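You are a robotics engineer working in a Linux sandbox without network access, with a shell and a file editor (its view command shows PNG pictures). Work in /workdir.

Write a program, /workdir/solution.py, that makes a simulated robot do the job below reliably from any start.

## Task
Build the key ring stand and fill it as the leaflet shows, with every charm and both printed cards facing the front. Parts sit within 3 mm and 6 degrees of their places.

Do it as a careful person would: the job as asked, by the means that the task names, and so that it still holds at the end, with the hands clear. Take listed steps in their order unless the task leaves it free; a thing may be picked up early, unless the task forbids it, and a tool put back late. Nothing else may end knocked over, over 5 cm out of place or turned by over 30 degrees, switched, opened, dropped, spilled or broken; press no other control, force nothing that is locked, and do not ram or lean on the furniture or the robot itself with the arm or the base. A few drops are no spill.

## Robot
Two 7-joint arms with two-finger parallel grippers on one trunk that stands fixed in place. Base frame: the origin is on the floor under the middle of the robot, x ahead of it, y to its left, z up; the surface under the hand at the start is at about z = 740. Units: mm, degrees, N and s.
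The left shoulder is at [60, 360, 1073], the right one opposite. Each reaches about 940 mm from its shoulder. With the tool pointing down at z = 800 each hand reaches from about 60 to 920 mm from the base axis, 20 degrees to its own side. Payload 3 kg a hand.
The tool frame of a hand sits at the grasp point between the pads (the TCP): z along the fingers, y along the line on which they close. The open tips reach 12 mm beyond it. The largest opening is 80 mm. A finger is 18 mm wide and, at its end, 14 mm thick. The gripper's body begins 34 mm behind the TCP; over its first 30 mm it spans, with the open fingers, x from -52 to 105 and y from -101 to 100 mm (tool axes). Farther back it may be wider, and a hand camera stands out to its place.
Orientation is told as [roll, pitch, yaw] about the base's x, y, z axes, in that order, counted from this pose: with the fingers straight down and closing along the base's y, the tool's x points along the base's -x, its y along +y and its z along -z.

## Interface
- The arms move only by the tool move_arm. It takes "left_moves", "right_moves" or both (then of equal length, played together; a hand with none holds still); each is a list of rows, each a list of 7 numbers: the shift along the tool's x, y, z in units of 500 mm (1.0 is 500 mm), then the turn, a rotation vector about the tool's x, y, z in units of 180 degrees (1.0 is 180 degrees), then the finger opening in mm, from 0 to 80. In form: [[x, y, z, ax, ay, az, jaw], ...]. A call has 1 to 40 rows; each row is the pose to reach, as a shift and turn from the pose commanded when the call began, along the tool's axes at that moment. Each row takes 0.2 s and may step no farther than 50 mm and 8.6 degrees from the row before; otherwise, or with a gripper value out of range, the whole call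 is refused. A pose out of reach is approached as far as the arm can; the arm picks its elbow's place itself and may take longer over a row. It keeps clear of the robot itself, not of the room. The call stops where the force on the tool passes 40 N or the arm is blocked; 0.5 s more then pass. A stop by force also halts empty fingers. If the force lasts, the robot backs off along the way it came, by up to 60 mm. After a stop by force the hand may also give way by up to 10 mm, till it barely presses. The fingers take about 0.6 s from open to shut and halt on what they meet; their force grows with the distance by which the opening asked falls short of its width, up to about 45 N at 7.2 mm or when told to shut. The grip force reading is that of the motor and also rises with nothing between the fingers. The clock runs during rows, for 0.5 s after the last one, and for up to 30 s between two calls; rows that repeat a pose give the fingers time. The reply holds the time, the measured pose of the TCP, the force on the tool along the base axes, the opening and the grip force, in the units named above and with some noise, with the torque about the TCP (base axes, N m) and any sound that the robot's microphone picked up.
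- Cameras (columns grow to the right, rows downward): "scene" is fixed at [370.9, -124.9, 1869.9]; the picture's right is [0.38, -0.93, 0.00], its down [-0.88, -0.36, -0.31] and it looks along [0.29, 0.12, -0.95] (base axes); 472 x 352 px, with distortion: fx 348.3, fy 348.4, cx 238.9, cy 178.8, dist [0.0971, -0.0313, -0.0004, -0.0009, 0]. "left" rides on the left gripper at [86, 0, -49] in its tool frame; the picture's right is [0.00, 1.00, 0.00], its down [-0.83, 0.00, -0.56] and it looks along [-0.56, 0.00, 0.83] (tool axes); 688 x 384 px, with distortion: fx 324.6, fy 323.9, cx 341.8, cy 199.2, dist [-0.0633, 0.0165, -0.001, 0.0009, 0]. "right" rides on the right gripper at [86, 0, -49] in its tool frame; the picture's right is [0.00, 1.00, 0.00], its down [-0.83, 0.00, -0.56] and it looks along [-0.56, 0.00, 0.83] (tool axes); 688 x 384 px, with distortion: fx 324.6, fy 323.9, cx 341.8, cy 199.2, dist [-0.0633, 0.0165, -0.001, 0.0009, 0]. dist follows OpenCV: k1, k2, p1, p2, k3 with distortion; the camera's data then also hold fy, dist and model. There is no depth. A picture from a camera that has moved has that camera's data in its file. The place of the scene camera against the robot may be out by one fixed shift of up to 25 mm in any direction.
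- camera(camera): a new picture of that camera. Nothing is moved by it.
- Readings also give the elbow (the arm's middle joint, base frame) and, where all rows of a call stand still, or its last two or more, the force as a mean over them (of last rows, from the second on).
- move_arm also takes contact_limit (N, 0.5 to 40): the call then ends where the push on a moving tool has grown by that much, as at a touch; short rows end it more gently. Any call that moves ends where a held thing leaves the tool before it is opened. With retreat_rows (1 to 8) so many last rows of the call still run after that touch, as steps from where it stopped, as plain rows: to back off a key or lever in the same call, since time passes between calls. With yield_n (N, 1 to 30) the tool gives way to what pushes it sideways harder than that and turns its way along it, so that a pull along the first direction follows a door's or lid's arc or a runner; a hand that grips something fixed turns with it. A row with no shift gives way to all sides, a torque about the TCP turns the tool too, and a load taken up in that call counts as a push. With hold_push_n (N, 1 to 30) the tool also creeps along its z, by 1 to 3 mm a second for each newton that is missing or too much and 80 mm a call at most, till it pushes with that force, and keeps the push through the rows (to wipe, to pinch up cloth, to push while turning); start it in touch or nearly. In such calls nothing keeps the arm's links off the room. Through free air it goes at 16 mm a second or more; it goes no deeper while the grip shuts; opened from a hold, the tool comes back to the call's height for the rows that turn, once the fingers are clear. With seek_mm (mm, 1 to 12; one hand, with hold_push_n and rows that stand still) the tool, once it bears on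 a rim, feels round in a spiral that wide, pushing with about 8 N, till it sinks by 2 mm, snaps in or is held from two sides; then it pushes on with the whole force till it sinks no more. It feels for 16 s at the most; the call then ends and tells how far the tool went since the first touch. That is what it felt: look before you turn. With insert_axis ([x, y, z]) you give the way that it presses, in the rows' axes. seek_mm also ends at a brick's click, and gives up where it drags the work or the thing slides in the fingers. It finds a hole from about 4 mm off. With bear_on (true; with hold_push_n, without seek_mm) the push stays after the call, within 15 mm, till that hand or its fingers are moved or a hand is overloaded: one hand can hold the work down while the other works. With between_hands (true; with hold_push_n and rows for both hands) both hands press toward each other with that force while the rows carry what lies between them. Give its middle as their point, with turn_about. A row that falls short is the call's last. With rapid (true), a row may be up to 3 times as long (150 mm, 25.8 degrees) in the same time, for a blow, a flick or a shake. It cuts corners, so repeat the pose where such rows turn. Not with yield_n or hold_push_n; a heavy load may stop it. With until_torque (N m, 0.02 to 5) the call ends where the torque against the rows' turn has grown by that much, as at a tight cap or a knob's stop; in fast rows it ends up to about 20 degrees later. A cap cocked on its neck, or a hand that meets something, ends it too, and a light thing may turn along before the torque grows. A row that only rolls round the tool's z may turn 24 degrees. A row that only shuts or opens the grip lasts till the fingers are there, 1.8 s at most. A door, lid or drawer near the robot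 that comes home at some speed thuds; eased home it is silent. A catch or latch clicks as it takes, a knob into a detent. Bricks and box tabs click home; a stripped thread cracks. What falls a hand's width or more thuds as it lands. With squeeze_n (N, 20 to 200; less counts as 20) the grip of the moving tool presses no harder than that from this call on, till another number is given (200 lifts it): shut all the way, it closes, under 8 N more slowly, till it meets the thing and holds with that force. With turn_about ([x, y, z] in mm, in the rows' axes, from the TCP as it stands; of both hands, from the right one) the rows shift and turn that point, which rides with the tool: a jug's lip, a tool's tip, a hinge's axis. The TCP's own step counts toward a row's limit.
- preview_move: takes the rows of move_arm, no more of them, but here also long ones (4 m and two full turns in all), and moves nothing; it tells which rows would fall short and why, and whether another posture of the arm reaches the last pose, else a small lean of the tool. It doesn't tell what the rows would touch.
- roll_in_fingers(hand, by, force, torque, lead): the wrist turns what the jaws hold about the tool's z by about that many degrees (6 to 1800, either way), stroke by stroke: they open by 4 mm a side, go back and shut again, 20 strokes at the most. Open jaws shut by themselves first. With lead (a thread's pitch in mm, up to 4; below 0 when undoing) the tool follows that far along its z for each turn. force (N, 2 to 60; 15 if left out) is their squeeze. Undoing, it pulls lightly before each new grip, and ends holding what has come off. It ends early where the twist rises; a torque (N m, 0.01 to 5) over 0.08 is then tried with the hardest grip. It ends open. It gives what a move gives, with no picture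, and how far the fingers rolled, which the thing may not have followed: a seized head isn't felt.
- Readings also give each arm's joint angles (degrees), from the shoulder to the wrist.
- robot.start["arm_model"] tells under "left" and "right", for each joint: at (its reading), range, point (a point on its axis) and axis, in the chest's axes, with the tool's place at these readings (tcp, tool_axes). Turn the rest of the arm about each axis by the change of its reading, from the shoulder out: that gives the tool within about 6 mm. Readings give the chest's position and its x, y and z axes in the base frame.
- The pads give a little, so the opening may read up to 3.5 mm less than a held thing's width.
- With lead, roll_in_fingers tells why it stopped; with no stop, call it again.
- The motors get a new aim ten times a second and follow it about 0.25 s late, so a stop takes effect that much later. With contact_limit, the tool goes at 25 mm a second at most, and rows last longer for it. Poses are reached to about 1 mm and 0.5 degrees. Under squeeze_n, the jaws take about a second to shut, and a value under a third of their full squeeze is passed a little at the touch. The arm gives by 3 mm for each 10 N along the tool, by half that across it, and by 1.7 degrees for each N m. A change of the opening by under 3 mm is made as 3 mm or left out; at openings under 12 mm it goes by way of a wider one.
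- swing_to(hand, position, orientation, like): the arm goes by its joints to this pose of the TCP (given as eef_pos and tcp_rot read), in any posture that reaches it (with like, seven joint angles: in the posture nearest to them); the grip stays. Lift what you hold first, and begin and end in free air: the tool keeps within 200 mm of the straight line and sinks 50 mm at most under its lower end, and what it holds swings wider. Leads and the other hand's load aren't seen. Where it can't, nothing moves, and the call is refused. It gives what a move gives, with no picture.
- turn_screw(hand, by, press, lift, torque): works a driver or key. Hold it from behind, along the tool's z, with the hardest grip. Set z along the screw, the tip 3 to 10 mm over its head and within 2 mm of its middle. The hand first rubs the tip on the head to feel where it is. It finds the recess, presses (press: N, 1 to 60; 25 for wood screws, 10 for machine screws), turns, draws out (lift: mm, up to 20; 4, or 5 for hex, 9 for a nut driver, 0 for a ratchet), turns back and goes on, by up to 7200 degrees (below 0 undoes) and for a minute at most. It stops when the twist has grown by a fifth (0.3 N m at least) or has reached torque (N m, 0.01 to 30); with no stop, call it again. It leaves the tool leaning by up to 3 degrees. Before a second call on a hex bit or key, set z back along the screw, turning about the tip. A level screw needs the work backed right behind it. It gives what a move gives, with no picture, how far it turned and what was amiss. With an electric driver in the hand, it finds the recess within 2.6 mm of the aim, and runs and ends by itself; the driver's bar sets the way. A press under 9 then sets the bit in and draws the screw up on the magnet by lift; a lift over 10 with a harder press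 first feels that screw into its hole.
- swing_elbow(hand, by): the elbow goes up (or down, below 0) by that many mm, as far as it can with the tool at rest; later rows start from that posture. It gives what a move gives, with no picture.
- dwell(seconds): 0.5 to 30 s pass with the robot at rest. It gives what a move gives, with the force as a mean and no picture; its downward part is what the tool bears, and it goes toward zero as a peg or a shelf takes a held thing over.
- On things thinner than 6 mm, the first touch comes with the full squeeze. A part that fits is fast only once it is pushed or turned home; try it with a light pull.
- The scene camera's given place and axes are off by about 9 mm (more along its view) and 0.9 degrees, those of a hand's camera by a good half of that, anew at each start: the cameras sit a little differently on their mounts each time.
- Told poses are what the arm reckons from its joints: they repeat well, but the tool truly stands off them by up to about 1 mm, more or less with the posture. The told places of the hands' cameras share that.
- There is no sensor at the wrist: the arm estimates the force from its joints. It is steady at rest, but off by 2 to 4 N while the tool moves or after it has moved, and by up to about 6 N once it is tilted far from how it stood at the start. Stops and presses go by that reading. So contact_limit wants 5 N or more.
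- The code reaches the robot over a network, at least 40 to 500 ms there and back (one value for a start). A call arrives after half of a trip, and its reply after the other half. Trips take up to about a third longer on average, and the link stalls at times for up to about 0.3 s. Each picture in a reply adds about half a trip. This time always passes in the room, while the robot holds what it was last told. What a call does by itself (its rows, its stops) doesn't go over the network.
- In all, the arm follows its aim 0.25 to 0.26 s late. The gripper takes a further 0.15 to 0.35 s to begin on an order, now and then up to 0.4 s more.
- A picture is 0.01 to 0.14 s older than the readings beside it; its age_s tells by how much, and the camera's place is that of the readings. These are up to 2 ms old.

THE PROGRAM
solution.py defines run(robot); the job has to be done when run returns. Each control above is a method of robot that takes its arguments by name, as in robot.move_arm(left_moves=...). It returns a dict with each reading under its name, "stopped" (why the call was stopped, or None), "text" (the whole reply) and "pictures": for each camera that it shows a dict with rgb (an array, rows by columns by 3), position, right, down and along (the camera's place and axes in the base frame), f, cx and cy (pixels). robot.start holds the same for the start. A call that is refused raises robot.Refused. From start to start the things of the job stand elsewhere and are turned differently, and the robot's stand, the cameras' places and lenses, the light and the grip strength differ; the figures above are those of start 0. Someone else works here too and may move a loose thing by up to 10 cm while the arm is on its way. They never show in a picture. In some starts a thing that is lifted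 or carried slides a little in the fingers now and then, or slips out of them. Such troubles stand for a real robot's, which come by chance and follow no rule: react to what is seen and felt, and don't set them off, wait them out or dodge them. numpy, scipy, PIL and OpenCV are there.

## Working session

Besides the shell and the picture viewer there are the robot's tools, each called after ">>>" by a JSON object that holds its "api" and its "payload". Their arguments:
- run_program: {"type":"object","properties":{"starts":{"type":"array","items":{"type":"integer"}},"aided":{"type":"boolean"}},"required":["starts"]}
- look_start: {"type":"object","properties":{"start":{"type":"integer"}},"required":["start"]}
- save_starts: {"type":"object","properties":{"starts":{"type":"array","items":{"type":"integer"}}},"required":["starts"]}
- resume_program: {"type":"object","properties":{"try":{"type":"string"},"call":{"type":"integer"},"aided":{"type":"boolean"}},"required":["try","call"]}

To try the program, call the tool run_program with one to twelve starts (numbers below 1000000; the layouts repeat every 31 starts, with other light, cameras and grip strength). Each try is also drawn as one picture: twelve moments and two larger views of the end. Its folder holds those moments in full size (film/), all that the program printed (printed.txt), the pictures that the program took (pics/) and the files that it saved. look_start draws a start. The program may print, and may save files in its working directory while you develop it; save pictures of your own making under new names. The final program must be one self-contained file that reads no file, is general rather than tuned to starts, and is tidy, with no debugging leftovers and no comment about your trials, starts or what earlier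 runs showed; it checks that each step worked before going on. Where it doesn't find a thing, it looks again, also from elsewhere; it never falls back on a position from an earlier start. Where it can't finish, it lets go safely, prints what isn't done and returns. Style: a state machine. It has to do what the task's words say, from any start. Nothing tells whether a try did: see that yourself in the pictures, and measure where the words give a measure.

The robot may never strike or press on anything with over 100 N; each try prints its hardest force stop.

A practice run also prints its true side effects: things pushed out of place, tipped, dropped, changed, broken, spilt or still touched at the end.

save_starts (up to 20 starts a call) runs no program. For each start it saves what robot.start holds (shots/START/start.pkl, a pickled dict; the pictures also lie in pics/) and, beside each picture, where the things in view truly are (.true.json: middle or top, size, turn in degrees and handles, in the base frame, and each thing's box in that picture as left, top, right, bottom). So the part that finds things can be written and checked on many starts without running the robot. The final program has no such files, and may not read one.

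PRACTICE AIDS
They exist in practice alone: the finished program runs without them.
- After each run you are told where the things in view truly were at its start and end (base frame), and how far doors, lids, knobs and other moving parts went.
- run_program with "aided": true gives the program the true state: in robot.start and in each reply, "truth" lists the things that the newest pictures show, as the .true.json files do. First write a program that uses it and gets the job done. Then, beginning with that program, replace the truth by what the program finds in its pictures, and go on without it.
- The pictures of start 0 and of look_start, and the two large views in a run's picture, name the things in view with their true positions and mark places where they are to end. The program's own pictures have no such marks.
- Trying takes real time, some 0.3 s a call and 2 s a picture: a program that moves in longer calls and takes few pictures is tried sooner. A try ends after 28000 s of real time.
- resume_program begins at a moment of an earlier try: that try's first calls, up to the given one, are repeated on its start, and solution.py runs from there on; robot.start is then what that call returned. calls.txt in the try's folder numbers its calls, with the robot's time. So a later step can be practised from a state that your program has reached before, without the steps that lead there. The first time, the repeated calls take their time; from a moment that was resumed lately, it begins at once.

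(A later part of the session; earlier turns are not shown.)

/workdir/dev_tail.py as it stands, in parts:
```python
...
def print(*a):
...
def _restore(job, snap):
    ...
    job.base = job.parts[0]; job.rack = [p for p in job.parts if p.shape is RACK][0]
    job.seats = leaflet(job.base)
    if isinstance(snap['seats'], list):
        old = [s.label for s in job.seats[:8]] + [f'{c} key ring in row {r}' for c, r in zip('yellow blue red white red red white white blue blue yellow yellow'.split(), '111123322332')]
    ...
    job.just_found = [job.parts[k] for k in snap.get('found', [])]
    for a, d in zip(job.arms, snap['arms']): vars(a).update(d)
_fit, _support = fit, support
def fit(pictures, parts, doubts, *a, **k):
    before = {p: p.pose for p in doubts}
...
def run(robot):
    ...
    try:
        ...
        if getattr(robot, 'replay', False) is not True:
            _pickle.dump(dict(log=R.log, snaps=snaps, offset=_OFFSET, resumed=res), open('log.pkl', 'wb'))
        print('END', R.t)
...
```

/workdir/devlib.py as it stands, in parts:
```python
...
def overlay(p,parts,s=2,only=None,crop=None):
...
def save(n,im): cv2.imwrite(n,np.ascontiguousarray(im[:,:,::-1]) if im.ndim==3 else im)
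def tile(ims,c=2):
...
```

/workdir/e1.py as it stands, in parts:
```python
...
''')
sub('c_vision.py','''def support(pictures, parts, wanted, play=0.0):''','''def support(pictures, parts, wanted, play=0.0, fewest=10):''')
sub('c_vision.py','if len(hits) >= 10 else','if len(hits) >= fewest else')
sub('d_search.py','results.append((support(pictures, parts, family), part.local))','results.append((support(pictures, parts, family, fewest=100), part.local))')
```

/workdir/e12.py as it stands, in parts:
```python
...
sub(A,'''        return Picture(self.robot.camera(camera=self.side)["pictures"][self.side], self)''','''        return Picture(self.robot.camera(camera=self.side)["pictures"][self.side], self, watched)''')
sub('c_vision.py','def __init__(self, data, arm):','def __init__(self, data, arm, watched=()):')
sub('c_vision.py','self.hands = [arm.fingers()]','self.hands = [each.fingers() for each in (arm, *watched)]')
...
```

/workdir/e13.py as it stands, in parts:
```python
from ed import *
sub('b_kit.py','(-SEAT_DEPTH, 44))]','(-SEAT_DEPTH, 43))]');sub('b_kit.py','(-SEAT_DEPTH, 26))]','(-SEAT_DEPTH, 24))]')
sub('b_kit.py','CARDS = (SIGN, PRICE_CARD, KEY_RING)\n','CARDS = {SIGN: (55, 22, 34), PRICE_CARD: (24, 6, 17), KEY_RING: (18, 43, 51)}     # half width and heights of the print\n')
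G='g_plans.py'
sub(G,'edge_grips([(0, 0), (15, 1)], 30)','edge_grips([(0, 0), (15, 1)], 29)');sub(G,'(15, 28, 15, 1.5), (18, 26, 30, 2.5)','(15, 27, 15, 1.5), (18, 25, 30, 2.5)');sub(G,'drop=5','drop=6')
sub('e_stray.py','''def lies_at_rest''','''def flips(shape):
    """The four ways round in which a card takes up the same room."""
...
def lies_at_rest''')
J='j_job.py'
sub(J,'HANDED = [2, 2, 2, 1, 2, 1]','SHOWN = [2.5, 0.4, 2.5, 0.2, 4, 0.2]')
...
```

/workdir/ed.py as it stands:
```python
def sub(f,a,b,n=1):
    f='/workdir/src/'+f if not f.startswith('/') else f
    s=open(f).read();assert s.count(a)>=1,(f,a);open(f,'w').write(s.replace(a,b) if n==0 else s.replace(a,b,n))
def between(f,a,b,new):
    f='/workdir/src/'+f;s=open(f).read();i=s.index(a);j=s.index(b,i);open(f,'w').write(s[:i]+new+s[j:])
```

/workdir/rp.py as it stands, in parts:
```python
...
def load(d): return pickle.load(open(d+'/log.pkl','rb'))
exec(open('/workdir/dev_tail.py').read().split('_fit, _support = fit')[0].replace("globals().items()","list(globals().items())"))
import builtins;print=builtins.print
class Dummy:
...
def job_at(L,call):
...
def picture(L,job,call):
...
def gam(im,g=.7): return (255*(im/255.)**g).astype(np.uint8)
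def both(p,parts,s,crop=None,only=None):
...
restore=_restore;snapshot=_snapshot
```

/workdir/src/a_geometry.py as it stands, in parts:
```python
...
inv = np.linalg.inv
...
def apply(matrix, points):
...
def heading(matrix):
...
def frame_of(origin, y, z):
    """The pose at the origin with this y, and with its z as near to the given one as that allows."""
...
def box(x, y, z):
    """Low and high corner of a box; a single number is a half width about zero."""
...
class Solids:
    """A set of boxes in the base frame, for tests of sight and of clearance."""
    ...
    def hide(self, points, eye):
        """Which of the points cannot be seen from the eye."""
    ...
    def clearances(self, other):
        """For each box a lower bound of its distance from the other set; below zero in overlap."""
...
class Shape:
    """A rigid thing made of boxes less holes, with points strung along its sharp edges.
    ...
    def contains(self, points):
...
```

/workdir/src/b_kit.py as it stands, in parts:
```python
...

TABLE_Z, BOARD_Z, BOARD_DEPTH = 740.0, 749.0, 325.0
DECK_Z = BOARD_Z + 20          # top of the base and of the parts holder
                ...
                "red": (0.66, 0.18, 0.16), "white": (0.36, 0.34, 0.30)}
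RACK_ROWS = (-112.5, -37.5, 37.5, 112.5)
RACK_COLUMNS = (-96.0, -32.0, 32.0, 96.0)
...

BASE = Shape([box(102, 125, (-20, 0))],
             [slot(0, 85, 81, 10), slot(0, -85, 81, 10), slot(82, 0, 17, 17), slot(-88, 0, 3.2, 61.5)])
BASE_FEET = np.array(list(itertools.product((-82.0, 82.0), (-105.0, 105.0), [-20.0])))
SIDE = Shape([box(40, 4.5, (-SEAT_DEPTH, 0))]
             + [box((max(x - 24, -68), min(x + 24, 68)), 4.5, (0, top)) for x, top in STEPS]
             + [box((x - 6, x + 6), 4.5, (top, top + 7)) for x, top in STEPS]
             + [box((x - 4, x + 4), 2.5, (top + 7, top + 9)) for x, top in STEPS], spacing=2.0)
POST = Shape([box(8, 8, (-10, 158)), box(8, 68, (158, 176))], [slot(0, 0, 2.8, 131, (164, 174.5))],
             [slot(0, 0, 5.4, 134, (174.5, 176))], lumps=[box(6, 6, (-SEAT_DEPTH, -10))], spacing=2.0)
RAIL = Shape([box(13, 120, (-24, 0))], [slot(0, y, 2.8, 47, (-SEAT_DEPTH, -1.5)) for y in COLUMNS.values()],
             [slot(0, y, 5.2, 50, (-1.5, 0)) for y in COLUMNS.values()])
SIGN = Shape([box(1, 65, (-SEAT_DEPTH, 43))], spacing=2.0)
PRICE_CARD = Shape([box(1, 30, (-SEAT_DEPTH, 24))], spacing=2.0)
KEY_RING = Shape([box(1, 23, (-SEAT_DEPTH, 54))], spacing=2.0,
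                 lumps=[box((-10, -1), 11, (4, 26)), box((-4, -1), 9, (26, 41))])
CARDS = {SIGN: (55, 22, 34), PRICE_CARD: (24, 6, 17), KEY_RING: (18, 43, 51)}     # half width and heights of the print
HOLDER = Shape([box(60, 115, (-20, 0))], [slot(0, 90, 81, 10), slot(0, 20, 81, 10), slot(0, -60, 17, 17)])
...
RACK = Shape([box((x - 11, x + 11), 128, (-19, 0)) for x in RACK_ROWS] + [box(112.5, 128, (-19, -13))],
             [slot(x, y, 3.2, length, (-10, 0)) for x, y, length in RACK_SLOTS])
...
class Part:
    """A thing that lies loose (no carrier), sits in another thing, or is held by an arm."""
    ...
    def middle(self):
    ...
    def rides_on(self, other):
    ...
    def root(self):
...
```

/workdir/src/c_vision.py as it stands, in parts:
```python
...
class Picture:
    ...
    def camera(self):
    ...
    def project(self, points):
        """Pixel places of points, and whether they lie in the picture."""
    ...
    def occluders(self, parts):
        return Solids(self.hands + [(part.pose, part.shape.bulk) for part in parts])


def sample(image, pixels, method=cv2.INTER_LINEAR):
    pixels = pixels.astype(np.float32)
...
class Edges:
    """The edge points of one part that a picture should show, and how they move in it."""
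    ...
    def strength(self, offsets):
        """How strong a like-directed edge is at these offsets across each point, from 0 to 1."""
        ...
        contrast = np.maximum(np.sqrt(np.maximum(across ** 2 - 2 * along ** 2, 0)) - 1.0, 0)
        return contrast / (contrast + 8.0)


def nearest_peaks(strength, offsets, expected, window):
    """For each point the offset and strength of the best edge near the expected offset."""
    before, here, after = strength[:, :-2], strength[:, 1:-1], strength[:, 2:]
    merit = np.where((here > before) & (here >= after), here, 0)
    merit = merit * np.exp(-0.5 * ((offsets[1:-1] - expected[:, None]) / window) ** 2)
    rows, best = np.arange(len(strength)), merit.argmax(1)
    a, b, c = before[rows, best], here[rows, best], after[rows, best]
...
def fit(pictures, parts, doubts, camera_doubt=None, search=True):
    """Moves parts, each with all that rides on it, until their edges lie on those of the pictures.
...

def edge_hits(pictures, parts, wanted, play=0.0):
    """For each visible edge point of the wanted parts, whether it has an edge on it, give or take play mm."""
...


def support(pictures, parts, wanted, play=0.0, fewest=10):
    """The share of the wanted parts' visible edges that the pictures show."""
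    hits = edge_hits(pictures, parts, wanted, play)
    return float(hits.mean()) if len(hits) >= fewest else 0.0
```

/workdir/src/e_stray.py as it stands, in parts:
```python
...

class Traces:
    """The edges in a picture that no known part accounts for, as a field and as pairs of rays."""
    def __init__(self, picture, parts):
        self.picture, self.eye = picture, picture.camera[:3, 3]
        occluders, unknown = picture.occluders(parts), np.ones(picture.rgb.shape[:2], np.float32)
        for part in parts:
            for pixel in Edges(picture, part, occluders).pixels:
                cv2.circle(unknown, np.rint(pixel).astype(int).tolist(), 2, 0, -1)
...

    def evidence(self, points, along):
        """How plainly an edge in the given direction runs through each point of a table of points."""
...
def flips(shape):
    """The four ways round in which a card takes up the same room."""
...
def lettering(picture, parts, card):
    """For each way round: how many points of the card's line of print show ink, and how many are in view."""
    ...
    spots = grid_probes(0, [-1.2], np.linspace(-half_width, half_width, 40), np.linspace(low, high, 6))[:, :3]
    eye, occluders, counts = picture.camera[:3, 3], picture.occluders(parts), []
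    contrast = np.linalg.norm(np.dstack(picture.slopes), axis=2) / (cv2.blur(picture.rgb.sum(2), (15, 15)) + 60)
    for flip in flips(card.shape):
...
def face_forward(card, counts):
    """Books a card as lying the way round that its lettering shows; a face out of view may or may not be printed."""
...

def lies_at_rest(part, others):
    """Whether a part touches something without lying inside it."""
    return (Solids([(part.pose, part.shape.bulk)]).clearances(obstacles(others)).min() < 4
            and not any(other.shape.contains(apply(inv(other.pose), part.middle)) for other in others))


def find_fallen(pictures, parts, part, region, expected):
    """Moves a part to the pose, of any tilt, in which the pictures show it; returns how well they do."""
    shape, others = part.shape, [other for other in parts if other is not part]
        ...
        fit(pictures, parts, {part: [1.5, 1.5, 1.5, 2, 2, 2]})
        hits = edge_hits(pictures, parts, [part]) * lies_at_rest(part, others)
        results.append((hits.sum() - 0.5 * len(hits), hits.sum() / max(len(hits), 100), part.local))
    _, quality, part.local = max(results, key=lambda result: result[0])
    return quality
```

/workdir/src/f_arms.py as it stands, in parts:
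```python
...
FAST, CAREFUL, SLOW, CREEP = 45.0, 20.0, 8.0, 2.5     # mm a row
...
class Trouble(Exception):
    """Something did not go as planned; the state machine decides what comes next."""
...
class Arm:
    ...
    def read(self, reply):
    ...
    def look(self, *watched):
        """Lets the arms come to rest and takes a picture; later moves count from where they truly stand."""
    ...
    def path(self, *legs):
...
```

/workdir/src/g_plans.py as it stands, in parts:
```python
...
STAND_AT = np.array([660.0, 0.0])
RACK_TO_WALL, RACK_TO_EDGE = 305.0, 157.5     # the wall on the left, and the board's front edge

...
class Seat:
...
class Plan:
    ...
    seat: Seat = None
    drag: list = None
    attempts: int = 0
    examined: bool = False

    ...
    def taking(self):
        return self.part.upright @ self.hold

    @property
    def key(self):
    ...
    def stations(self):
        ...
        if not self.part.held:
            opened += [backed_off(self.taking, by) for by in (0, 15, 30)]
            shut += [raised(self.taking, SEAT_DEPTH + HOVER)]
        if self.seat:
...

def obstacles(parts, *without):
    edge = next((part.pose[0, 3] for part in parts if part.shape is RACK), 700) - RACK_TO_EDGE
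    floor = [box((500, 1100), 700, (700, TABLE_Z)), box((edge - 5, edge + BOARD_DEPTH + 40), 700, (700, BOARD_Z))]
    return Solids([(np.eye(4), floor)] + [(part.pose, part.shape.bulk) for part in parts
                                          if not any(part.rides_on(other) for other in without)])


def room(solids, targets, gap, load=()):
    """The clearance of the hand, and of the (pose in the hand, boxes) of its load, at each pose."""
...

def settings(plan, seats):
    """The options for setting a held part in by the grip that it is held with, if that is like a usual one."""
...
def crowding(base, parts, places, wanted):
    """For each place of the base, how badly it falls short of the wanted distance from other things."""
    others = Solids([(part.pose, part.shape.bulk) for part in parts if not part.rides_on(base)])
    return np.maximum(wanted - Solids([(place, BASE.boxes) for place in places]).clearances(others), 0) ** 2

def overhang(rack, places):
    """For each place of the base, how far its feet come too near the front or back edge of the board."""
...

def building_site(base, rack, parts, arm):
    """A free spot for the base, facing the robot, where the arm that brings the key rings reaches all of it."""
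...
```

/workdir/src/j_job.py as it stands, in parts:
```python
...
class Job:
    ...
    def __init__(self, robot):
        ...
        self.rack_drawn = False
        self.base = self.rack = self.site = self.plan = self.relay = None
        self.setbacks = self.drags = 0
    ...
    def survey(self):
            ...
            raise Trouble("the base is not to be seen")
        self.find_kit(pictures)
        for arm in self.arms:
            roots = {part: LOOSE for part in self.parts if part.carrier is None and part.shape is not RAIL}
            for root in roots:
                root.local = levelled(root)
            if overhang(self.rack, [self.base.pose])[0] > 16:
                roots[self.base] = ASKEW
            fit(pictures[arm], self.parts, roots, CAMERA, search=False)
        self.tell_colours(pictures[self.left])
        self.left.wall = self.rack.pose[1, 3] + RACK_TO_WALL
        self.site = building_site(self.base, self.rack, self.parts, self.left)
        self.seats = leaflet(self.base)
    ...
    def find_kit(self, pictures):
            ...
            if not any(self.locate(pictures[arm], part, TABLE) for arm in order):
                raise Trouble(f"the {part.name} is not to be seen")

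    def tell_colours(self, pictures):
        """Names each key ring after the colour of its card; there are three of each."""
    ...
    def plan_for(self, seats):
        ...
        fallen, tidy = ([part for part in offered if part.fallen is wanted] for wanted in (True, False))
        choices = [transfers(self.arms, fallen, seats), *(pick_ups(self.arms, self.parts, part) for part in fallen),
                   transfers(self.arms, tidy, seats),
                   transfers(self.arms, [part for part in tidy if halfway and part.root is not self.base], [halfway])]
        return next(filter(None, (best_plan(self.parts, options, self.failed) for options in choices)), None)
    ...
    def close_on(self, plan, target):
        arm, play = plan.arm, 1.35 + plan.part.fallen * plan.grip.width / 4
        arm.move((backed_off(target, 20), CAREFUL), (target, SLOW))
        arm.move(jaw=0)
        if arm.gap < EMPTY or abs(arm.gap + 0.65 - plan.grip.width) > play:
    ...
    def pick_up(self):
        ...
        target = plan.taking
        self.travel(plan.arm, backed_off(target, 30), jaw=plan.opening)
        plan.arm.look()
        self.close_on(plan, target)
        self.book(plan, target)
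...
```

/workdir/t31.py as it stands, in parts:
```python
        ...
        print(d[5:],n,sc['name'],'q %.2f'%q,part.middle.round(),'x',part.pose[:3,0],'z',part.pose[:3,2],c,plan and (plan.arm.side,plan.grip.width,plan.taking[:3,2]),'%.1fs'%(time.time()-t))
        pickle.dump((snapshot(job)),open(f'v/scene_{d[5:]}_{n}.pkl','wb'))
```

View /workdir/v/p.png

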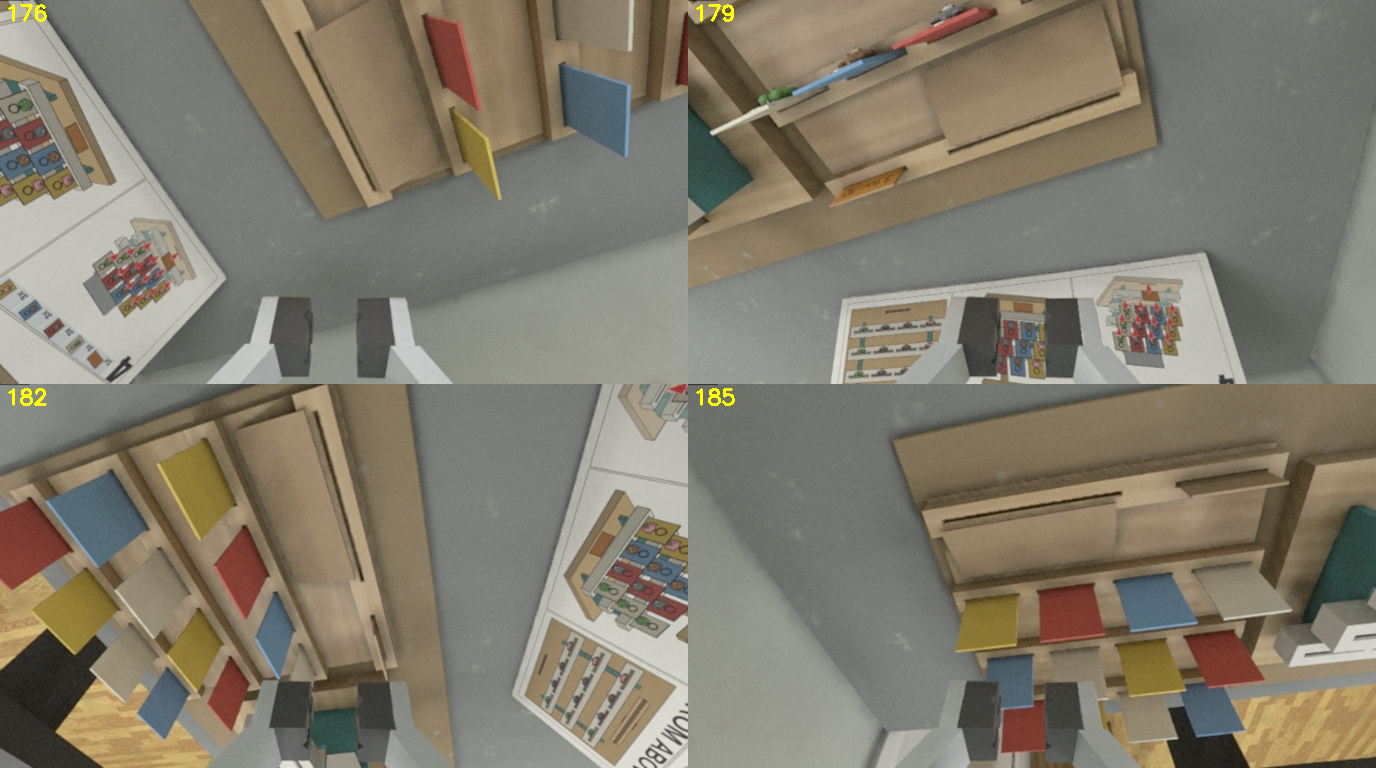

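```bash
cd /workdir; cat > t34.py <<'E'
from rp import *
for d in sys.argv[1:]:
    L=load(d);c=min(L['snaps']);job=job_at(L,c)
    pics=[picture(L,job,k) for k in range(1,c+1) if L['log'][k][0]=='camera']
    out=[]
    rack=levelled(job.rack)
    F=rack@pose(z=BOARD_Z-rack[2,3])
    # edges of the top: scan offsets
    for name,axis,guess,span in (('front',0,-157.5,(-600,100)),('back',0,167.5,(-600,100)),('left',1,148,(-140,150)),('right',1,-740,(-140,150))):
        offs=np.arange(-40,40,.5) if name!='right' else np.arange(-120,120,.5)
        tot=0
        for p in pics:
            g=np.zeros((len(offs),60,3));g[...,axis]=guess+offs[:,None];g[...,1-axis]=np.linspace(*span,60)
            P=apply(F,g);px,ok=p.project(P);ok&=~p.occluders(job.parts).hide(P.reshape(-1,3),p.camera[:3,3]).reshape(ok.shape)
            rgb=sample(p.rgb,px);w=(rgb[...,0]-rgb[...,2])/rgb.sum(-1)
            tot=tot+(np.gradient(w,axis=0)*(ok&np.roll(ok,1,0)&np.roll(ok,-1,0))).sum(1)*(1 if guess<0 else -1)
        out.append((name,guess+offs[gaussian_filter1d(tot,3).argmax()]))
    print(d,rack[:2,3],round(heading(rack),1),*out)
E
python t34.py runs/028* runs/023_start6[458] runs/023_start80 runs/022_start44
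```

```text
runs/028_start100 [701.17 272.33] 0.1 ('front', np.float64(-157.0)) ('back', np.float64(172.5)) ('left', np.float64(137.5)) ('right', np.float64(-740.0))
runs/028_start105 [702.06 219.79] 0.1 ('front', np.float64(-157.5)) ('back', np.float64(172.0)) ('left', np.float64(139.5)) ('right', np.float64(-739.0))
runs/028_start109 [701.58 271.21] 0.1 ('front', np.float64(-157.5)) ('back', np.float64(172.0)) ('left', np.float64(138.0)) ('right', np.float64(-740.5))
runs/028_start110 [751.42 270.04] 0.2 ('front', np.float64(-157.0)) ('back', np.float64(172.5)) ('left', np.float64(139.5)) ('right', np.float64(-738.5))
runs/028_start113 [704.08 273.12] -0.9 ('front', np.float64(-157.5)) ('back', np.float64(172.0)) ('left', np.float64(139.5)) ('right', np.float64(-738.5))
runs/028_start95 [702.05 270.17] 0.0 ('front', np.float64(-157.5)) ('back', np.float64(172.0)) ('left', np.float64(140.5)) ('right', np.float64(-738.5))
runs/023_start64 [702.67 270.64] 0.0 ('front', np.float64(-158.0)) ('back', np.float64(171.5)) ('left', np.float64(138.5)) ('right', np.float64(-740.0))
runs/023_start65 [752.1  220.17] 0.1 ('front', np.float64(-158.0)) ('back', np.float64(172.0)) ('left', np.float64(139.5)) ('right', np.float64(-739.5))
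runs/023_start68 [703.09 270.55] -0.1 ('front', np.float64(-158.0)) ('back', np.float64(171.5)) ('left', np.float64(138.5)) ('right', np.float64(-740.0))
runs/023_start80 [752.42 318.43] -0.1 ('front', np.float64(-157.0)) ('back', np.float64(172.5)) ('left', np.float64(139.5)) ('right', np.float64(-738.0))
runs/022_start44 [751.69 319.73] 0.1 ('front', np.float64(-158.0)) ('back', np.float64(171.5)) ('left', np.float64(138.5)) ('right', np.float64(-740.0))
```

```bash
cd /workdir; python - <<'E'
from ed import *
sub('b_kit.py',"TABLE_Z, BOARD_Z, BOARD_DEPTH = 740.0, 749.0, 325.0","TABLE_Z, BOARD_Z = 740.0, 749.0")
sub('b_kit.py',"BASE = Shape(","BOARD = Shape([box(165, 439, (TABLE_Z - BOARD_Z, 0))], spacing=2.0)     # the whole kit is laid out on it\nBASE = Shape(")
sub('c_vision.py',"for part in parts])\n\n\ndef sample","for part in parts if part.shape is not BOARD])\n\n\ndef sample")
sub('g_plans.py',"RACK_TO_WALL, RACK_TO_EDGE = 305.0, 157.5     # the wall on the left, and the board's front edge",
 "RACK_TO_WALL = 305.0           # the wall on the left\nRACK_TO_BOARD = pose(7.4, -300, BOARD_Z - RACK_TOP)")
sub('b_kit.py',"RACK_ROWS = (","RACK_TOP = BOARD_Z + 19\nRACK_ROWS = (")
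between('g_plans.py','def obstacles(','def room(','''def obstacles(parts, *without):
    table = np.eye(4), [box((500, 1100), 700, (700, TABLE_Z))]
    return Solids([table] + [(part.pose, part.shape.bulk) for part in parts
                             if not any(part.rides_on(other) for other in without)])


''')
sub('g_plans.py',"for part in parts if not part.rides_on(base)])","for part in parts\n                     if not part.rides_on(base) and part.shape is not BOARD])")
between('g_plans.py','def overhang(','def building_site','''def overhang(board, places):
    """For each place of the base, how far its feet come too near the front or back edge of the board."""
    feet = np.array([apply(inv(board.pose) @ place, BASE_FEET)[:, 0] for place in places])
    return np.maximum(np.abs(feet).max(1) + 10 - BOARD.boxes[0][1, 0], 0)


''')
s=open('src/g_plans.py').read().replace('overhang(rack,','overhang(board,').replace('(base, rack, parts','(base, board, parts');open('src/g_plans.py','w').write(s)
s=open('src/j_job.py').read().replace('overhang(self.rack,','overhang(self.board,').replace('(self.base, self.rack, self.parts','(self.base, self.board, self.parts');open('src/j_job.py','w').write(s)
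sub('j_job.py',"self.base = self.rack = self.site","self.base = self.rack = self.board = self.site")
sub('j_job.py','''        self.find_kit(pictures)
        for arm in self.arms:
            roots = {part: LOOSE for part in self.parts if part.carrier is None and part.shape is not RAIL}
''','''        self.find_kit(pictures)
        self.board = Part("board", BOARD, levelled(self.rack) @ RACK_TO_BOARD)
        for arm in self.arms:
            roots = {part: LOOSE for part in self.parts if part.carrier is None and part.shape is not RAIL}
''')
sub('j_job.py','''        self.tell_colours(pictures[self.left])
''','''        self.board = self.add("board", BOARD, levelled(self.rack) @ RACK_TO_BOARD)
        self.tell_colours(pictures[self.left])
''')
sub('/workdir/dev_tail.py',"    job.seats = leaflet(job.base)\n","""    job.board = next((p for p in job.parts if p.shape is BOARD), None) or Part('board', BOARD, levelled(job.rack) @ RACK_TO_BOARD)
    job.seats = leaflet(job.base)
""")
sub('/workdir/dev_tail.py',"    for a, d in zip(job.arms, snap['arms']): vars(a).update(d)\n","""    for a, d in zip(job.arms, snap['arms']): vars(a).update(d)
    if job.board not in job.parts: job.parts.insert(1, job.board)
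""")
sub('/workdir/dev_tail.py',"_pickle.dump(dict(log","_pickle.dump(dict(log")
E
grep -n "BOARD_DEPTH\|RACK_TO_EDGE" src/*.py *.py | grep -v "^solution\|^h.py\|^dev1\|^head"; cat t24.py; sed -n 1,146p src/d_search.py | grep -n "def \|^[A-Z]"
```

```text
e10.py:165:    edge = next((part.pose[0, 3] for part in parts if part.shape is RACK), 700) - RACK_TO_EDGE
e10.py:166:    floor = [box((500, 1100), 700, (700, TABLE_Z)), box((edge - 5, edge + BOARD_DEPTH + 40), 700, (700, BOARD_Z))]
e10.py:267:sub('b_kit.py','BOARD_Z, BOARD_DEPTH = 749.0, 325.0','TABLE_Z, BOARD_Z, BOARD_DEPTH = 740.0, 749.0, 325.0')
e5.py:94:''','''RACK_TO_WALL, RACK_TO_EDGE = 305.0, 157.5     # the wall on the left, and the board's front edge
e5.py:98:    feet = np.array([apply(place, BASE_FEET)[:, 0] for place in places]) - rack.pose[0, 3] + RACK_TO_EDGE
e5.py:99:    return np.maximum(np.maximum(10 - feet, feet - BOARD_DEPTH + 10).max(1), 0)
e5.py:133:''','''BOARD_Z, BOARD_DEPTH = 749.0, 325.0
from rp import *
def scene(d,n):
    L=load(d);sc=pickle.load(open(d+'/scenes.pkl','rb'))[n]
    job=Job(Dummy(L['log'][0][2]));restore(job,sc['snap'])
    pics=[picture(L,job,k) for k in sc['calls']]
    shape={'side':SIDE,'post':POST,'rail':RAIL,'sign':SIGN,'price card':PRICE_CARD}.get(sc['name'],KEY_RING)
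    return L,job,pics,sc,shape
if __name__=='__main__':
  ims=[]
  for d in sys.argv[1:]:
    for n in range(len(pickle.load(open(d+'/scenes.pkl','rb')))):
        L,job,pics,sc,shape=scene(d,n);t=time.time()
        for root in [p for p in job.parts if p.carrier is None]: fit(pics,job.parts,{root:LOOSE},search=False)
        part=job.add(sc['name'],shape,sc['held'])
        x,y=sc['held'][:2,3];r=max(130,np.abs(shape.points).max()+60)
        q=find_fallen(pics,job.parts,part,np.array([[x-r,y-r,735],[x+r,y+r,970]]),sc['held'])
        mid=apply(part.pose,(shape.points.min(0)+shape.points.max(0))/2)
        tr=[t_ for k in sc['calls'] for t_ in (reply(L,k).get('truth') or [])]
        best=min((np.linalg.norm(np.array(t_['centre'])-mid),t_['name'],t_['centre']) for t_ in tr if 'centre' in t_) if tr else None
        print(d[5:],n,sc['name'],'q %.2f'%q,mid.round(),'normal z %.2f'%part.pose[2,0],'tilt %.0f'%tilt(part.pose),best,'%.1fs'%(time.time()-t))
        p=max(pics,key=lambda p:len(Edges(p,part,p.occluders(job.parts)).points));u,v=p.project(mid)[0];u=int(np.clip(u,100,588));v=int(np.clip(v,75,309))
        ims.append(gam(overlay(p,job.parts,2,only=[part],crop=(u-100,v-75,u+100,v+75))))
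  save('v/p.png',tile(ims,4))
3:TABLE = np.array([[490.0, -560.0], [900.0, 520.0]])     # where the middle of a thing may lie
6:def ramp(values, start, end):
10:def local_contrast(brightness, width, full):
15:def light_wood(red, green, blue):
19:def white(red, green, blue):
23:def teal(red, green, blue):
27:def card_colour(red, green, blue):
32:def grid_probes(weight, xs, ys, zs):
46:def base_pattern():
55:def rail_pattern():
62:def holder_pattern():
69:def rack_pattern():
76:PATTERNS = {BASE: base_pattern(), RAIL: rail_pattern(), HOLDER: holder_pattern(), RACK: rack_pattern()}
79:def plan_view(pictures, images, xs, ys, z):
90:def candidates(pictures, pattern, region, count):
115:def settle(pictures, parts, part, guess):
133:def face_colour(pictures, parts, part):
```

```bash
cd /workdir; python - <<'E'
from ed import *
sub('j_job.py','''        self.board = Part("board", BOARD, levelled(self.rack) @ RACK_TO_BOARD)
''','')
sub('j_job.py','''        self.board = self.add("board", BOARD, levelled(self.rack) @ RACK_TO_BOARD)
''','')
sub('j_job.py','''                raise Trouble(f"the {part.name} is not to be seen")
''','''                raise Trouble(f"the {part.name} is not to be seen")
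        self.board = self.add("board", BOARD, levelled(self.rack) @ RACK_TO_BOARD)
''')
sub('j_job.py',"if part.carrier is None and part.shape is not RAIL}","if part.shape in (BASE, HOLDER, RACK)}")
sub('e_stray.py','''        occluders, unknown = picture.occluders(parts), np.ones(picture.rgb.shape[:2], np.float32)
''','''        occluders, unknown = picture.occluders(parts), np.ones(picture.rgb.shape[:2], np.float32)
        self.unknown = unknown
''')
E
cat > scenes.py <<'E'
from rp import *
import os
def scenes(d):
    """yield (tag, job, pictures, part, spot, expected)"""
    L=load(d)
    if os.path.exists(d+'/scenes.pkl'):
        for n,sc in enumerate(pickle.load(open(d+'/scenes.pkl','rb'))):
            job=Job(Dummy(L['log'][0][2]));restore(job,sc['snap'])
            pics=[picture(L,job,k) for k in sc['calls']]
            shape={'side':SIDE,'post':POST,'rail':RAIL,'sign':SIGN,'price card':PRICE_CARD}.get(sc['name'],KEY_RING)
            fit(pics,job.parts,{root:LOOSE for root in job.parts if root.carrier is None},search=False)
            part=job.add(sc['name'],shape,sc['held']);part.fallen=True
            yield f'{d[5:]}_{n}',job,pics,part,sc['held'][:2,3],[sc['held']]
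    else:
        for c,s in L['snaps'].items():
            if s.get('found') and L['log'][c-L['offset']][0]=='camera':
                job=job_at(L,c);part=job.just_found[0]
                if not part.fallen: continue
                calls=[k for k in range(L['offset']+1,c+1) if L['log'][k-L['offset']][0]=='camera'][-4:]
                pics=[picture(L,job,k) for k in calls]
                others=[p for p in job.parts if p is not part]
                fit(pics,others,{root:LOOSE for root in others if root.carrier is None},search=False)
                yield f'{d[5:]}_{c}',job,pics,part,pics[0].hand[:2,3],[part.origin.pose if part.origin else part.pose]
if __name__=='__main__':
    ims=[]
    for d in sys.argv[1:]:
        for tag,job,pics,part,spot,expected in scenes(d):
            t=time.time();size=np.ptp(part.shape.points,axis=0).max();r=100+size/2
            q=find_fallen(pics,job.parts,part,np.array([[*(spot-r),735],[*(spot+r),1000]]),expected);c=None
            if part.shape in CARDS: c=sum(lettering(p,job.parts,part) for p in pics);face_forward(part,c);c=c[:,0]
            print(tag,part.name,'q %.2f'%q,part.middle.round(),'x',part.pose[:3,0],'z',part.pose[:3,2],c,'%.1fs'%(time.time()-t))
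            job.just_found=[part];pickle.dump((d,snapshot(job)),open(f'v/sc_{tag}.pkl','wb'))
            p=max(pics,key=lambda p:len(Edges(p,part,p.occluders(job.parts)).points));u,v=p.project(part.middle)[0];u=int(np.clip(u,100,588));v=int(np.clip(v,75,309))
            im=gam(overlay(p,job.parts,1.5,only=[part],crop=(u-100,v-74,u+100,v+74)))[:220,:298].copy();cv2.putText(im,tag,(3,14),0,.45,(255,255,0),1);ims.append(im)
    save('v/p.png',tile(ims,5))
E
python - <<'E'
from ed import *
between('e_stray.py','def lies_at_rest','def find_fallen','''def lies_at_rest(part, others):
    """Whether a part touches something without lying inside it."""
    points = apply(part.pose, (part.shape.points - part.shape.middle) * 0.9 + part.shape.middle)
    buried = sum(other.shape.contains(apply(inv(other.pose), points + [0, 0, 1.5])) for other in others)
    return Solids([(part.pose, part.shape.bulk)]).clearances(obstacles(others)).min() < 4 and np.mean(buried > 0) < 0.3


''')
sub('e_stray.py','''    def evidence(self''','''    def verdict(self, parts, part):
        """Of the part's edge points in view that no other edge lies near: how many are met, and how many there are.

        A known edge that the part would hide counts as one of them, and as met if it is missing.
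        """
        edges = Edges(self.picture, part, self.picture.occluders(parts))
        own = sample(self.unknown, edges.pixels[None])[0] > 0.5 if len(edges.points) else []
        behind = Solids([(part.pose, part.shape.boxes)]).hide(self.known, self.eye)
        return np.array([edges.hits()[own].sum() + (~self.shown[behind]).sum() / 2, np.sum(own) + behind.sum() / 2])

    def evidence(self''')
sub('e_stray.py','''        self.unknown = unknown
        for part in parts:
            for pixel in Edges(picture, part, occluders).pixels:
                cv2.circle(unknown, np.rint(pixel).astype(int).tolist(), 2, 0, -1)
''','''        known = [Edges(picture, part, occluders) for part in parts]
        self.known, self.shown = np.vstack([edges.points for edges in known]), np.concatenate([edges.hits() for edges in known])
        for pixel in picture.project(self.known)[0]:
            cv2.circle(unknown, np.rint(pixel).astype(int).tolist(), 2, 0, -1)
        self.unknown = unknown
''')
sub('e_stray.py','''        hits = edge_hits(pictures, parts, [part]) * lies_at_rest(part, others)
        results.append((hits.sum() - 0.5 * len(hits), hits.sum() / max(len(hits), 100), part.local))
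''','''        met, count = sum(trace.verdict(parts, part) for trace in traces) * [lies_at_rest(part, others), 1]
        results.append((met - 0.5 * count, met / max(count, 100), part.local))
        if DEBUG: print('   ', round(met), round(count), part.middle.round(), part.pose[:3, 0])
''')
sub('e_stray.py','class Traces','DEBUG = False\nclass Traces')
sub('c_vision.py','''        return contrast / (contrast + 8.0)

''','''        return contrast / (contrast + 8.0)

    def hits(self, play=0.0):
        """For each point, whether the picture has an edge on it, give or take play mm."""
        offsets, window = np.arange(-7, 7.1, 0.5), np.hypot(1, play * np.linalg.norm(self.gradient, axis=1))
        measured, weight = nearest_peaks(self.strength(offsets), offsets, 0 * window, window[:, None])
        return (np.abs(measured) < window) & (weight > 0.15)

''')
between('c_vision.py','def edge_hits','def support','')
between('c_vision.py','def support','    return float(hits','''def support(pictures, parts, wanted, play=0.0):
    """The share of the wanted parts' visible edges that the pictures show."""
    hits = np.concatenate([Edges(picture, part, picture.occluders(parts)).hits(play) for picture in pictures for part in wanted])
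''')
sub('c_vision.py',">= fewest",">= 10")
E
grep -n "fewest\|edge_hits" src/*.py; sed -i 's/^DEBUG = False/DEBUG = True/' src/e_stray.py; python scenes.py runs/028_start109;  sed -i 's/^DEBUG = True/DEBUG = False/' src/e_stray.py
```

```text
src/d_search.py:128:            results.append((support(pictures, parts, family, fewest=100), part.local))
    328 1252 [ 796. -305.  805.] [ 1.   -0.01 -0.04]
    1103 1262 [ 772. -306.  812.] [ 0.96  0.03 -0.28]
    1102 1260 [ 772. -306.  812.] [ 0.96  0.03 -0.28]
    1103 1262 [ 772. -306.  812.] [ 0.96  0.04 -0.28]
    1102 1262 [ 772. -306.  812.] [ 0.96  0.04 -0.28]
    1104 1261 [ 772. -306.  812.] [ 0.96  0.03 -0.28]
    1101 1260 [ 772. -306.  812.] [ 0.96  0.03 -0.28]
028_start109_91 side q 0.88 [ 772. -306.  812.] x [ 0.96  0.03 -0.28] z [ 0.28 -0.11  0.95] None 15.7s
    0 604 [810. 324. 786.] [ 1.   -0.    0.08]
    360 617 [786. 323. 765.] [-0.24 -0.    0.97]
    355 628 [786. 323. 765.] [ 0.25  0.   -0.97]
    727 806 [783. 323. 764.] [-0.33 -0.    0.94]
    722 806 [783. 323. 764.] [-0.33  0.    0.94]
    414 660 [787. 323. 765.] [-0.21 -0.    0.98]
    720 802 [784. 323. 763.] [-0.27 -0.    0.96]
028_start109_185 sign q 0.90 [783. 323. 764.] x [-0.33 -0.    0.94] z [0.94 0.01 0.33] [0 0 0 0] 5.2s
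```

```bash
cd /workdir; python - <<'E'
from ed import *
sub('c_vision.py',"def support(pictures, parts, wanted, play=0.0):","def support(pictures, parts, wanted, play=0.0, fewest=10):")
sub('c_vision.py',">= 10",">= fewest")
E
python scenes.py runs/024* runs/025* runs/026* runs/028_start109 runs/028_start110
```

```text
024_start74_0 price card q 0.00 [870. 131. 842.] x [0.79 0.15 0.6 ] z [-0.62  0.16  0.77] [0 0 0 0] 7.1s
024_start74_1 red q 0.80 [588. 319. 796.] x [-1.  -0.  -0.1] z [ 0.1  -0.24 -0.97] [  0   0   0 115] 7.1s
024_start74_2 red q 0.89 [659. -59. 860.] x [ 0.99 -0.    0.13] z [-0.04  0.94  0.33] [  0 107  12   0] 6.3s
024_start74_3 white q 0.88 [662. 253. 792.] x [ 1.   -0.    0.08] z [-0.08 -0.    1.  ] [0 0 0 0] 7.3s
024_start74_4 blue q 0.88 [659.  22. 864.] x [ 1.   -0.01  0.08] z [-0.08  0.36  0.93] [  0 149   0  48] 8.2s
024_start74_5 blue q 0.97 [693. 154. 766.] x [0.39 0.06 0.92] z [ 0.06 -1.    0.04] [ 0  0 13  0] 6.5s
024_start74_6 yellow q 0.93 [672.  34. 869.] x [0.87 0.15 0.48] z [-0.5   0.16  0.85] [0 0 0 0] 7.1s
025_start0_0 side q 0.83 [ 768. -164.  772.] x [ 1. -0. -0.] z [0.   0.89 0.45] None 13.4s
025_start13_0 side q 0.87 [ 802. -132.  794.] x [ 0.99 -0.13 -0.  ] z [ 0. -0.  1.] None 13.4s
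025_start16_0 side q 0.85 [748. -83. 773.] x [ 1.    0.04 -0.  ] z [-0.04  1.    0.  ] None 13.5s
025_start21_0 rail q 0.96 [ 630. -326.  761.] x [ 1.   -0.    0.01] z [-0.01 -0.    1.  ] None 15.4s
025_start28_0 side q 0.80 [ 756. -333.  776.] x [ 1.   -0.05 -0.03] z [-0.05 -1.   -0.  ] None 14.2s
025_start5_0 rail q 0.95 [ 686. -276.  762.] x [-1.   -0.01 -0.02] z [-0.02  0.    1.  ] None 8.8s
025_start9_0 rail q 0.92 [ 580. -299.  761.] x [-1.   -0.   -0.01] z [-0.01  0.    1.  ] None 8.1s
026_start74_207 white q 0.98 [635. 126. 776.] x [ 0.6 -0.  -0.8] z [0.8  0.02 0.6 ] [  0   0 177   0] 4.3s
026_start74_227 white q 0.99 [614. 185. 767.] x [0.27 0.02 0.96] z [-0.95  0.15  0.27] [5 0 0 0] 3.7s
026_start74_239 white q 0.97 [635. 127. 777.] x [ 0.61  0.02 -0.8 ] z [0.8  0.02 0.61] [  0 191   0 145] 3.4s
026_start74_308 red q 0.86 [587. 311. 797.] x [ 1.   -0.    0.08] z [-0.08  0.35  0.93] [ 0  0 10  0] 4.4s
026_start74_355 yellow q 0.86 [587. 256. 796.] x [-1.    0.01 -0.08] z [ 0.07 -0.24 -0.97] [ 0  0 41  0] 4.0s
028_start109_91 side q 0.88 [ 772. -306.  812.] x [ 0.96  0.03 -0.28] z [ 0.28 -0.11  0.95] None 8.2s
028_start109_185 sign q 0.90 [783. 323. 764.] x [-0.33 -0.    0.94] z [0.94 0.01 0.33] [0 0 0 0] 3.0s
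028_start110_254 red q 0.94 [617. 210. 785.] x [0.9  0.02 0.44] z [-0.44 -0.01  0.9 ] [ 0  0  0 12] 4.2s
```

View /workdir/v/p.png

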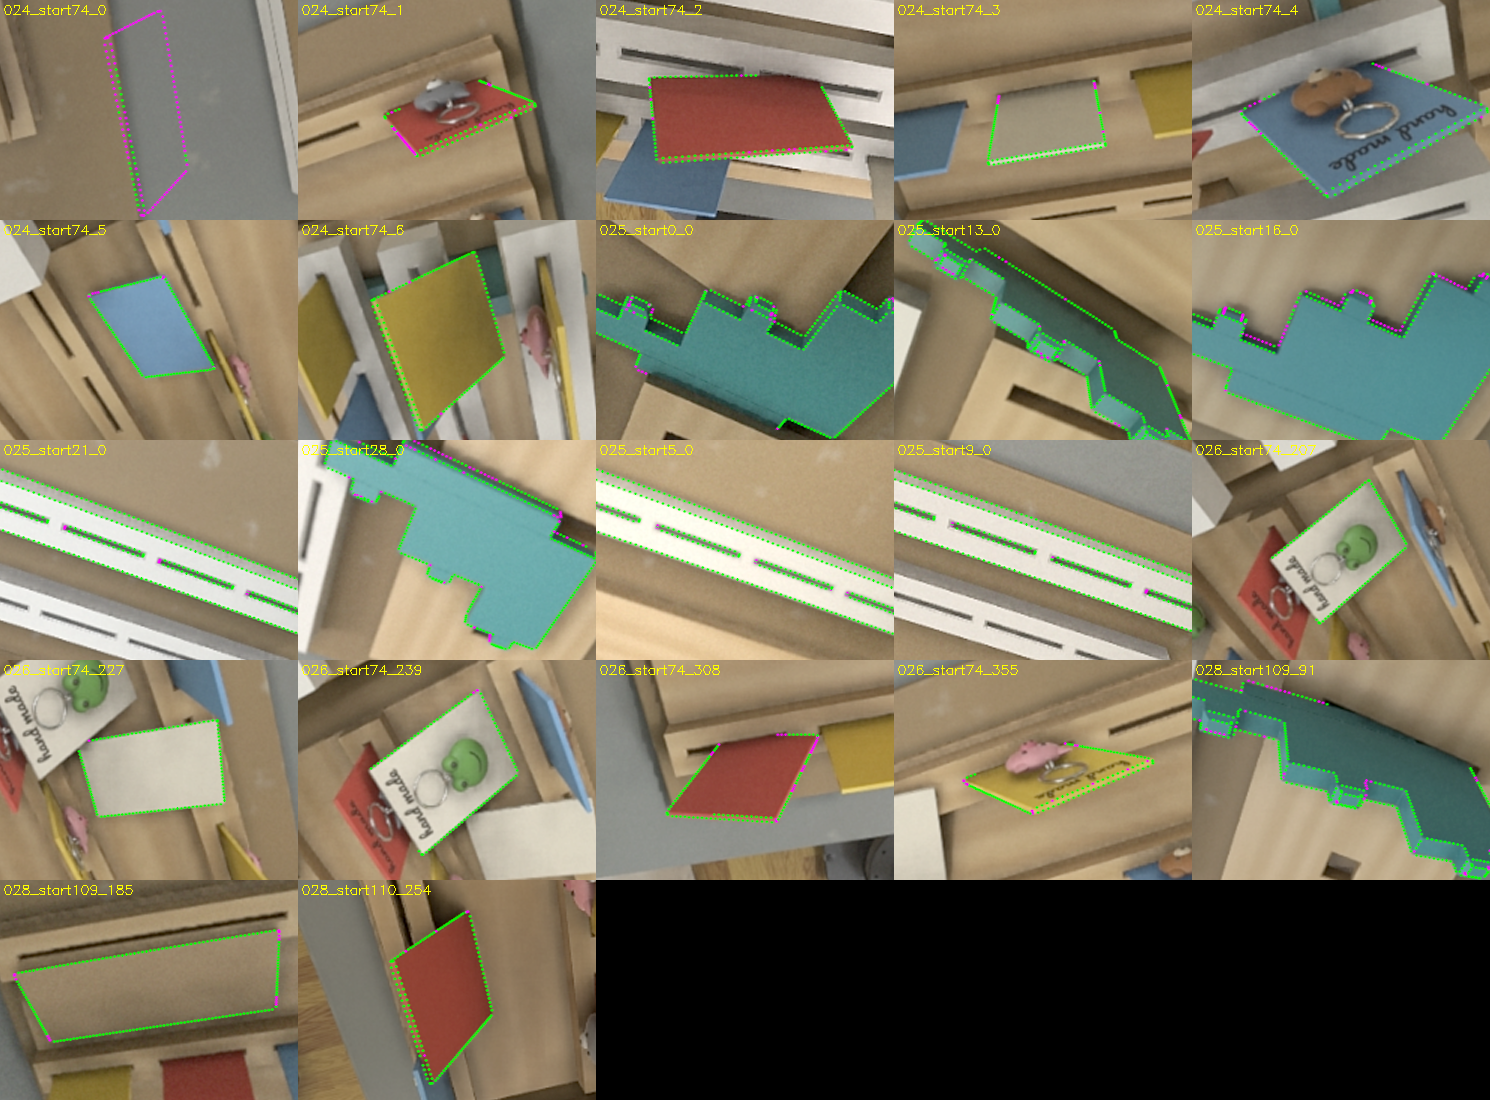

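```bash
cd /workdir; python - <<'E'
from ed import *
sub('e_stray.py','''    eye, occluders, counts = picture.camera[:3, 3], picture.occluders(parts), []
''','''    either_way = [Part(card.name, card.shape, card.pose @ flip) for flip in flips(card.shape)]
    eye, occluders, counts = picture.camera[:3, 3], picture.occluders(parts + either_way), []
''')
sub('g_plans.py','''    drag: list = None
''','''    drag: list = None
    sweep: tuple = ()          # the poses by which the open hand stands a fallen card up before it closes
''')
sub('g_plans.py','''        return self.part.upright @ self.hold

''','''        return self.sweep[-1] if self.sweep else self.part.upright @ self.hold

    @property
    def entry(self):
        return self.sweep[0] if self.sweep else self.taking

''')
sub('g_plans.py','''            opened += [backed_off(self.taking, by) for by in (0, 15, 30)]
''','''            opened += [*(backed_off(self.entry, by) for by in (0, 15, 30)), *self.sweep[1::2]]
''')
sub('g_plans.py','def settings(','''def scoops(arms, parts, card):
    """The options for a card that lies too flat: one pad lifts an edge of it in an arc until it stands between both."""
    corners, solids, itself = card.shape.boxes[0], obstacles(parts, card), Solids([(card.pose, card.shape.bulk)])
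    half, up = np.ptp(corners, axis=0) / 2, np.sign(card.pose[2, 0]) * np.eye(3)[0]
    for outward in (*np.eye(3)[1:], *-np.eye(3)[1:]):
        edge = frame_of(corners.mean(0) + outward * half - up, up, -outward)
        length, span = 2 * np.abs(outward) @ half, np.abs(edge[:3, 0]) @ half - 8
        lying = card.pose @ edge
        slope, askew = np.degrees([np.arctan2(-lying[2, 2], lying[2, 1]), np.arcsin(lying[2, 0])])
        for lean, aside, twist, opening, turn in itertools.product(
                (26, 18, 10), np.linspace(-span, span, 5), askew + np.array([0, -18, 18]), (18, 30), (0, 180)):
            rise = 90 - lean - slope

            def hand(lifted, inward, bite, off_pad=opening / 2):
                return (lying @ pose(z=length, roll=lifted) @ pose(aside, 0, inward - length, roll=rise - lifted)
                        @ pose(0, off_pad, pitch=twist) @ pose(z=bite - 12, yaw=turn))

            bites = np.array([9, 6, 4, 2.5])
            free = (room(solids, [hand(0, inward, bite) for bite in bites for inward in (-4, 3)], opening) > 1.5).reshape(-1, 2).all(1)
            bite = bites[free.argmax()]
            if rise > 0 and free.any() and room(itself, [hand(0, -4, bite)], opening)[0] > 0:
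                arc = np.linspace(0, rise, int(rise / 6) + 2)
                sweep = (hand(0, -4, bite), *(hand(lifted, 3 + 2 * lifted / rise, bite) for lifted in arc),
                         hand(rise, 5, 9), hand(rise, 5, 9, 1))
                grip = Grip(edge @ pose(aside, 1, pitch=twist) @ pose(z=-3, yaw=turn), 2, 0)
                cost = 12 / bite + (26 - lean) / 8 + abs(aside) / span + abs(twist) / 20 + abs(askew) / 10 + length / 60
                yield from ((Plan(arm, card, grip, opening, sweep=sweep), cost) for arm in arms)


def settings(''')
sub('j_job.py','''*(pick_ups(self.arms, self.parts, part) for part in fallen),
''','''*(pick_ups(self.arms, self.parts, part) for part in fallen),
                   *(scoops(self.arms, self.parts, part) for part in fallen if part.shape in CARDS),
''')
sub('j_job.py','''        self.travel(plan.arm, backed_off(target, 30), jaw=plan.opening)
        plan.arm.look()
''','''        self.travel(plan.arm, backed_off(plan.entry, 30), jaw=plan.opening)
        plan.arm.look()
''')
sub('j_job.py','''        arm.move((backed_off(target, 20), CAREFUL), (target, SLOW))
''','''        entry = plan.entry if plan.sweep else target
        arm.move((backed_off(entry, 20), CAREFUL), (entry, SLOW))
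        if plan.sweep:
            arm.move(*((place, CREEP) for place in plan.sweep))
''')
E
cat > t35.py <<'E'
from rp import *
def scene(f):
    d,s=pickle.load(open(f,'rb'));L=load(d);job=Job(Dummy(L['log'][0][2]));restore(job,s);return job,job.just_found[0]
if __name__=='__main__':
  for f in sys.argv[1:]:
    job,part=scene(f)
    if part.shape not in CARDS: continue
    t=time.time();a=best_plan(job.parts,pick_ups(job.arms,job.parts,part),[]);t1=time.time();b=best_plan(job.parts,scoops(job.arms,job.parts,part),[])
    print(f[5:-4],part.name,part.middle.round(),part.pose[:3,0],'| grip',a and (a.arm.side,a.grip.width,a.taking[:3,2]),'| scoop',b and (b.arm.side,b.opening,b.entry[:3,3].round(),b.entry[:3,2],b.taking[:3,3].round()),'%.0f+%.0fs'%(t1-t,time.time()-t1))
E
python t35.py v/sc_*.pkl
```

```text
024_start74_0 price card [870. 131. 842.] [0.79 0.15 0.6 ] | grip ('left', np.float64(2.0), array([ 0.62, -0.16, -0.77])) | scoop ('left', 18, array([863., 136., 865.]), array([ 0.44, -0.1 , -0.89]), array([867., 134., 858.])) 0+2s
024_start74_1 red [588. 319. 796.] [-1.  -0.  -0.1] | grip ('left', np.float64(2.0), array([ 0.1 ,  0.02, -0.99])) | scoop None 0+2s
024_start74_2 red [659. -59. 860.] [ 0.99 -0.    0.13] | grip None | scoop None 0+2s
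024_start74_3 white [662. 253. 792.] [ 1.   -0.    0.08] | grip ('left', np.float64(2.0), array([ 0.08,  0.  , -1.  ])) | scoop None 0+2s
024_start74_4 blue [659.  22. 864.] [ 1.   -0.01  0.08] | grip ('left', np.float64(2.0), array([ 0.08, -0.36, -0.93])) | scoop None 0+2s
024_start74_5 blue [693. 154. 766.] [0.39 0.06 0.92] | grip None | scoop None 0+2s
024_start74_6 yellow [672.  34. 869.] [0.87 0.15 0.48] | grip ('left', np.float64(2.0), array([ 0.5 , -0.16, -0.85])) | scoop ('left', 18, array([659.,  41., 906.]), array([ 0.44, -0.07, -0.9 ]), array([659.,  39., 897.])) 0+2s
026_start74_207 white [635. 126. 776.] [ 0.6 -0.  -0.8] | grip None | scoop None 0+2s
026_start74_227 white [614. 185. 767.] [0.27 0.02 0.96] | grip None | scoop None 0+2s
026_start74_239 white [635. 127. 777.] [ 0.61  0.02 -0.8 ] | grip None | scoop None 0+2s
026_start74_308 red [587. 311. 797.] [ 1.   -0.    0.08] | grip ('left', np.float64(2.0), array([ 0.08, -0.1 , -0.99])) | scoop None 0+2s
026_start74_355 yellow [587. 256. 796.] [-1.    0.01 -0.08] | grip ('left', np.float64(2.0), array([ 0.08,  0.02, -1.  ])) | scoop None 0+2s
028_start109_185 sign [783. 323. 764.] [-0.33 -0.    0.94] | grip None | scoop None 0+2s
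028_start110_254 red [617. 210. 785.] [0.9  0.02 0.44] | grip ('left', np.float64(2.0), array([ 0.44,  0.01, -0.9 ])) | scoop ('left', 18, array([607., 218., 825.]), array([ 0.44,  0.01, -0.9 ]), array([604., 218., 813.])) 0+2s
```

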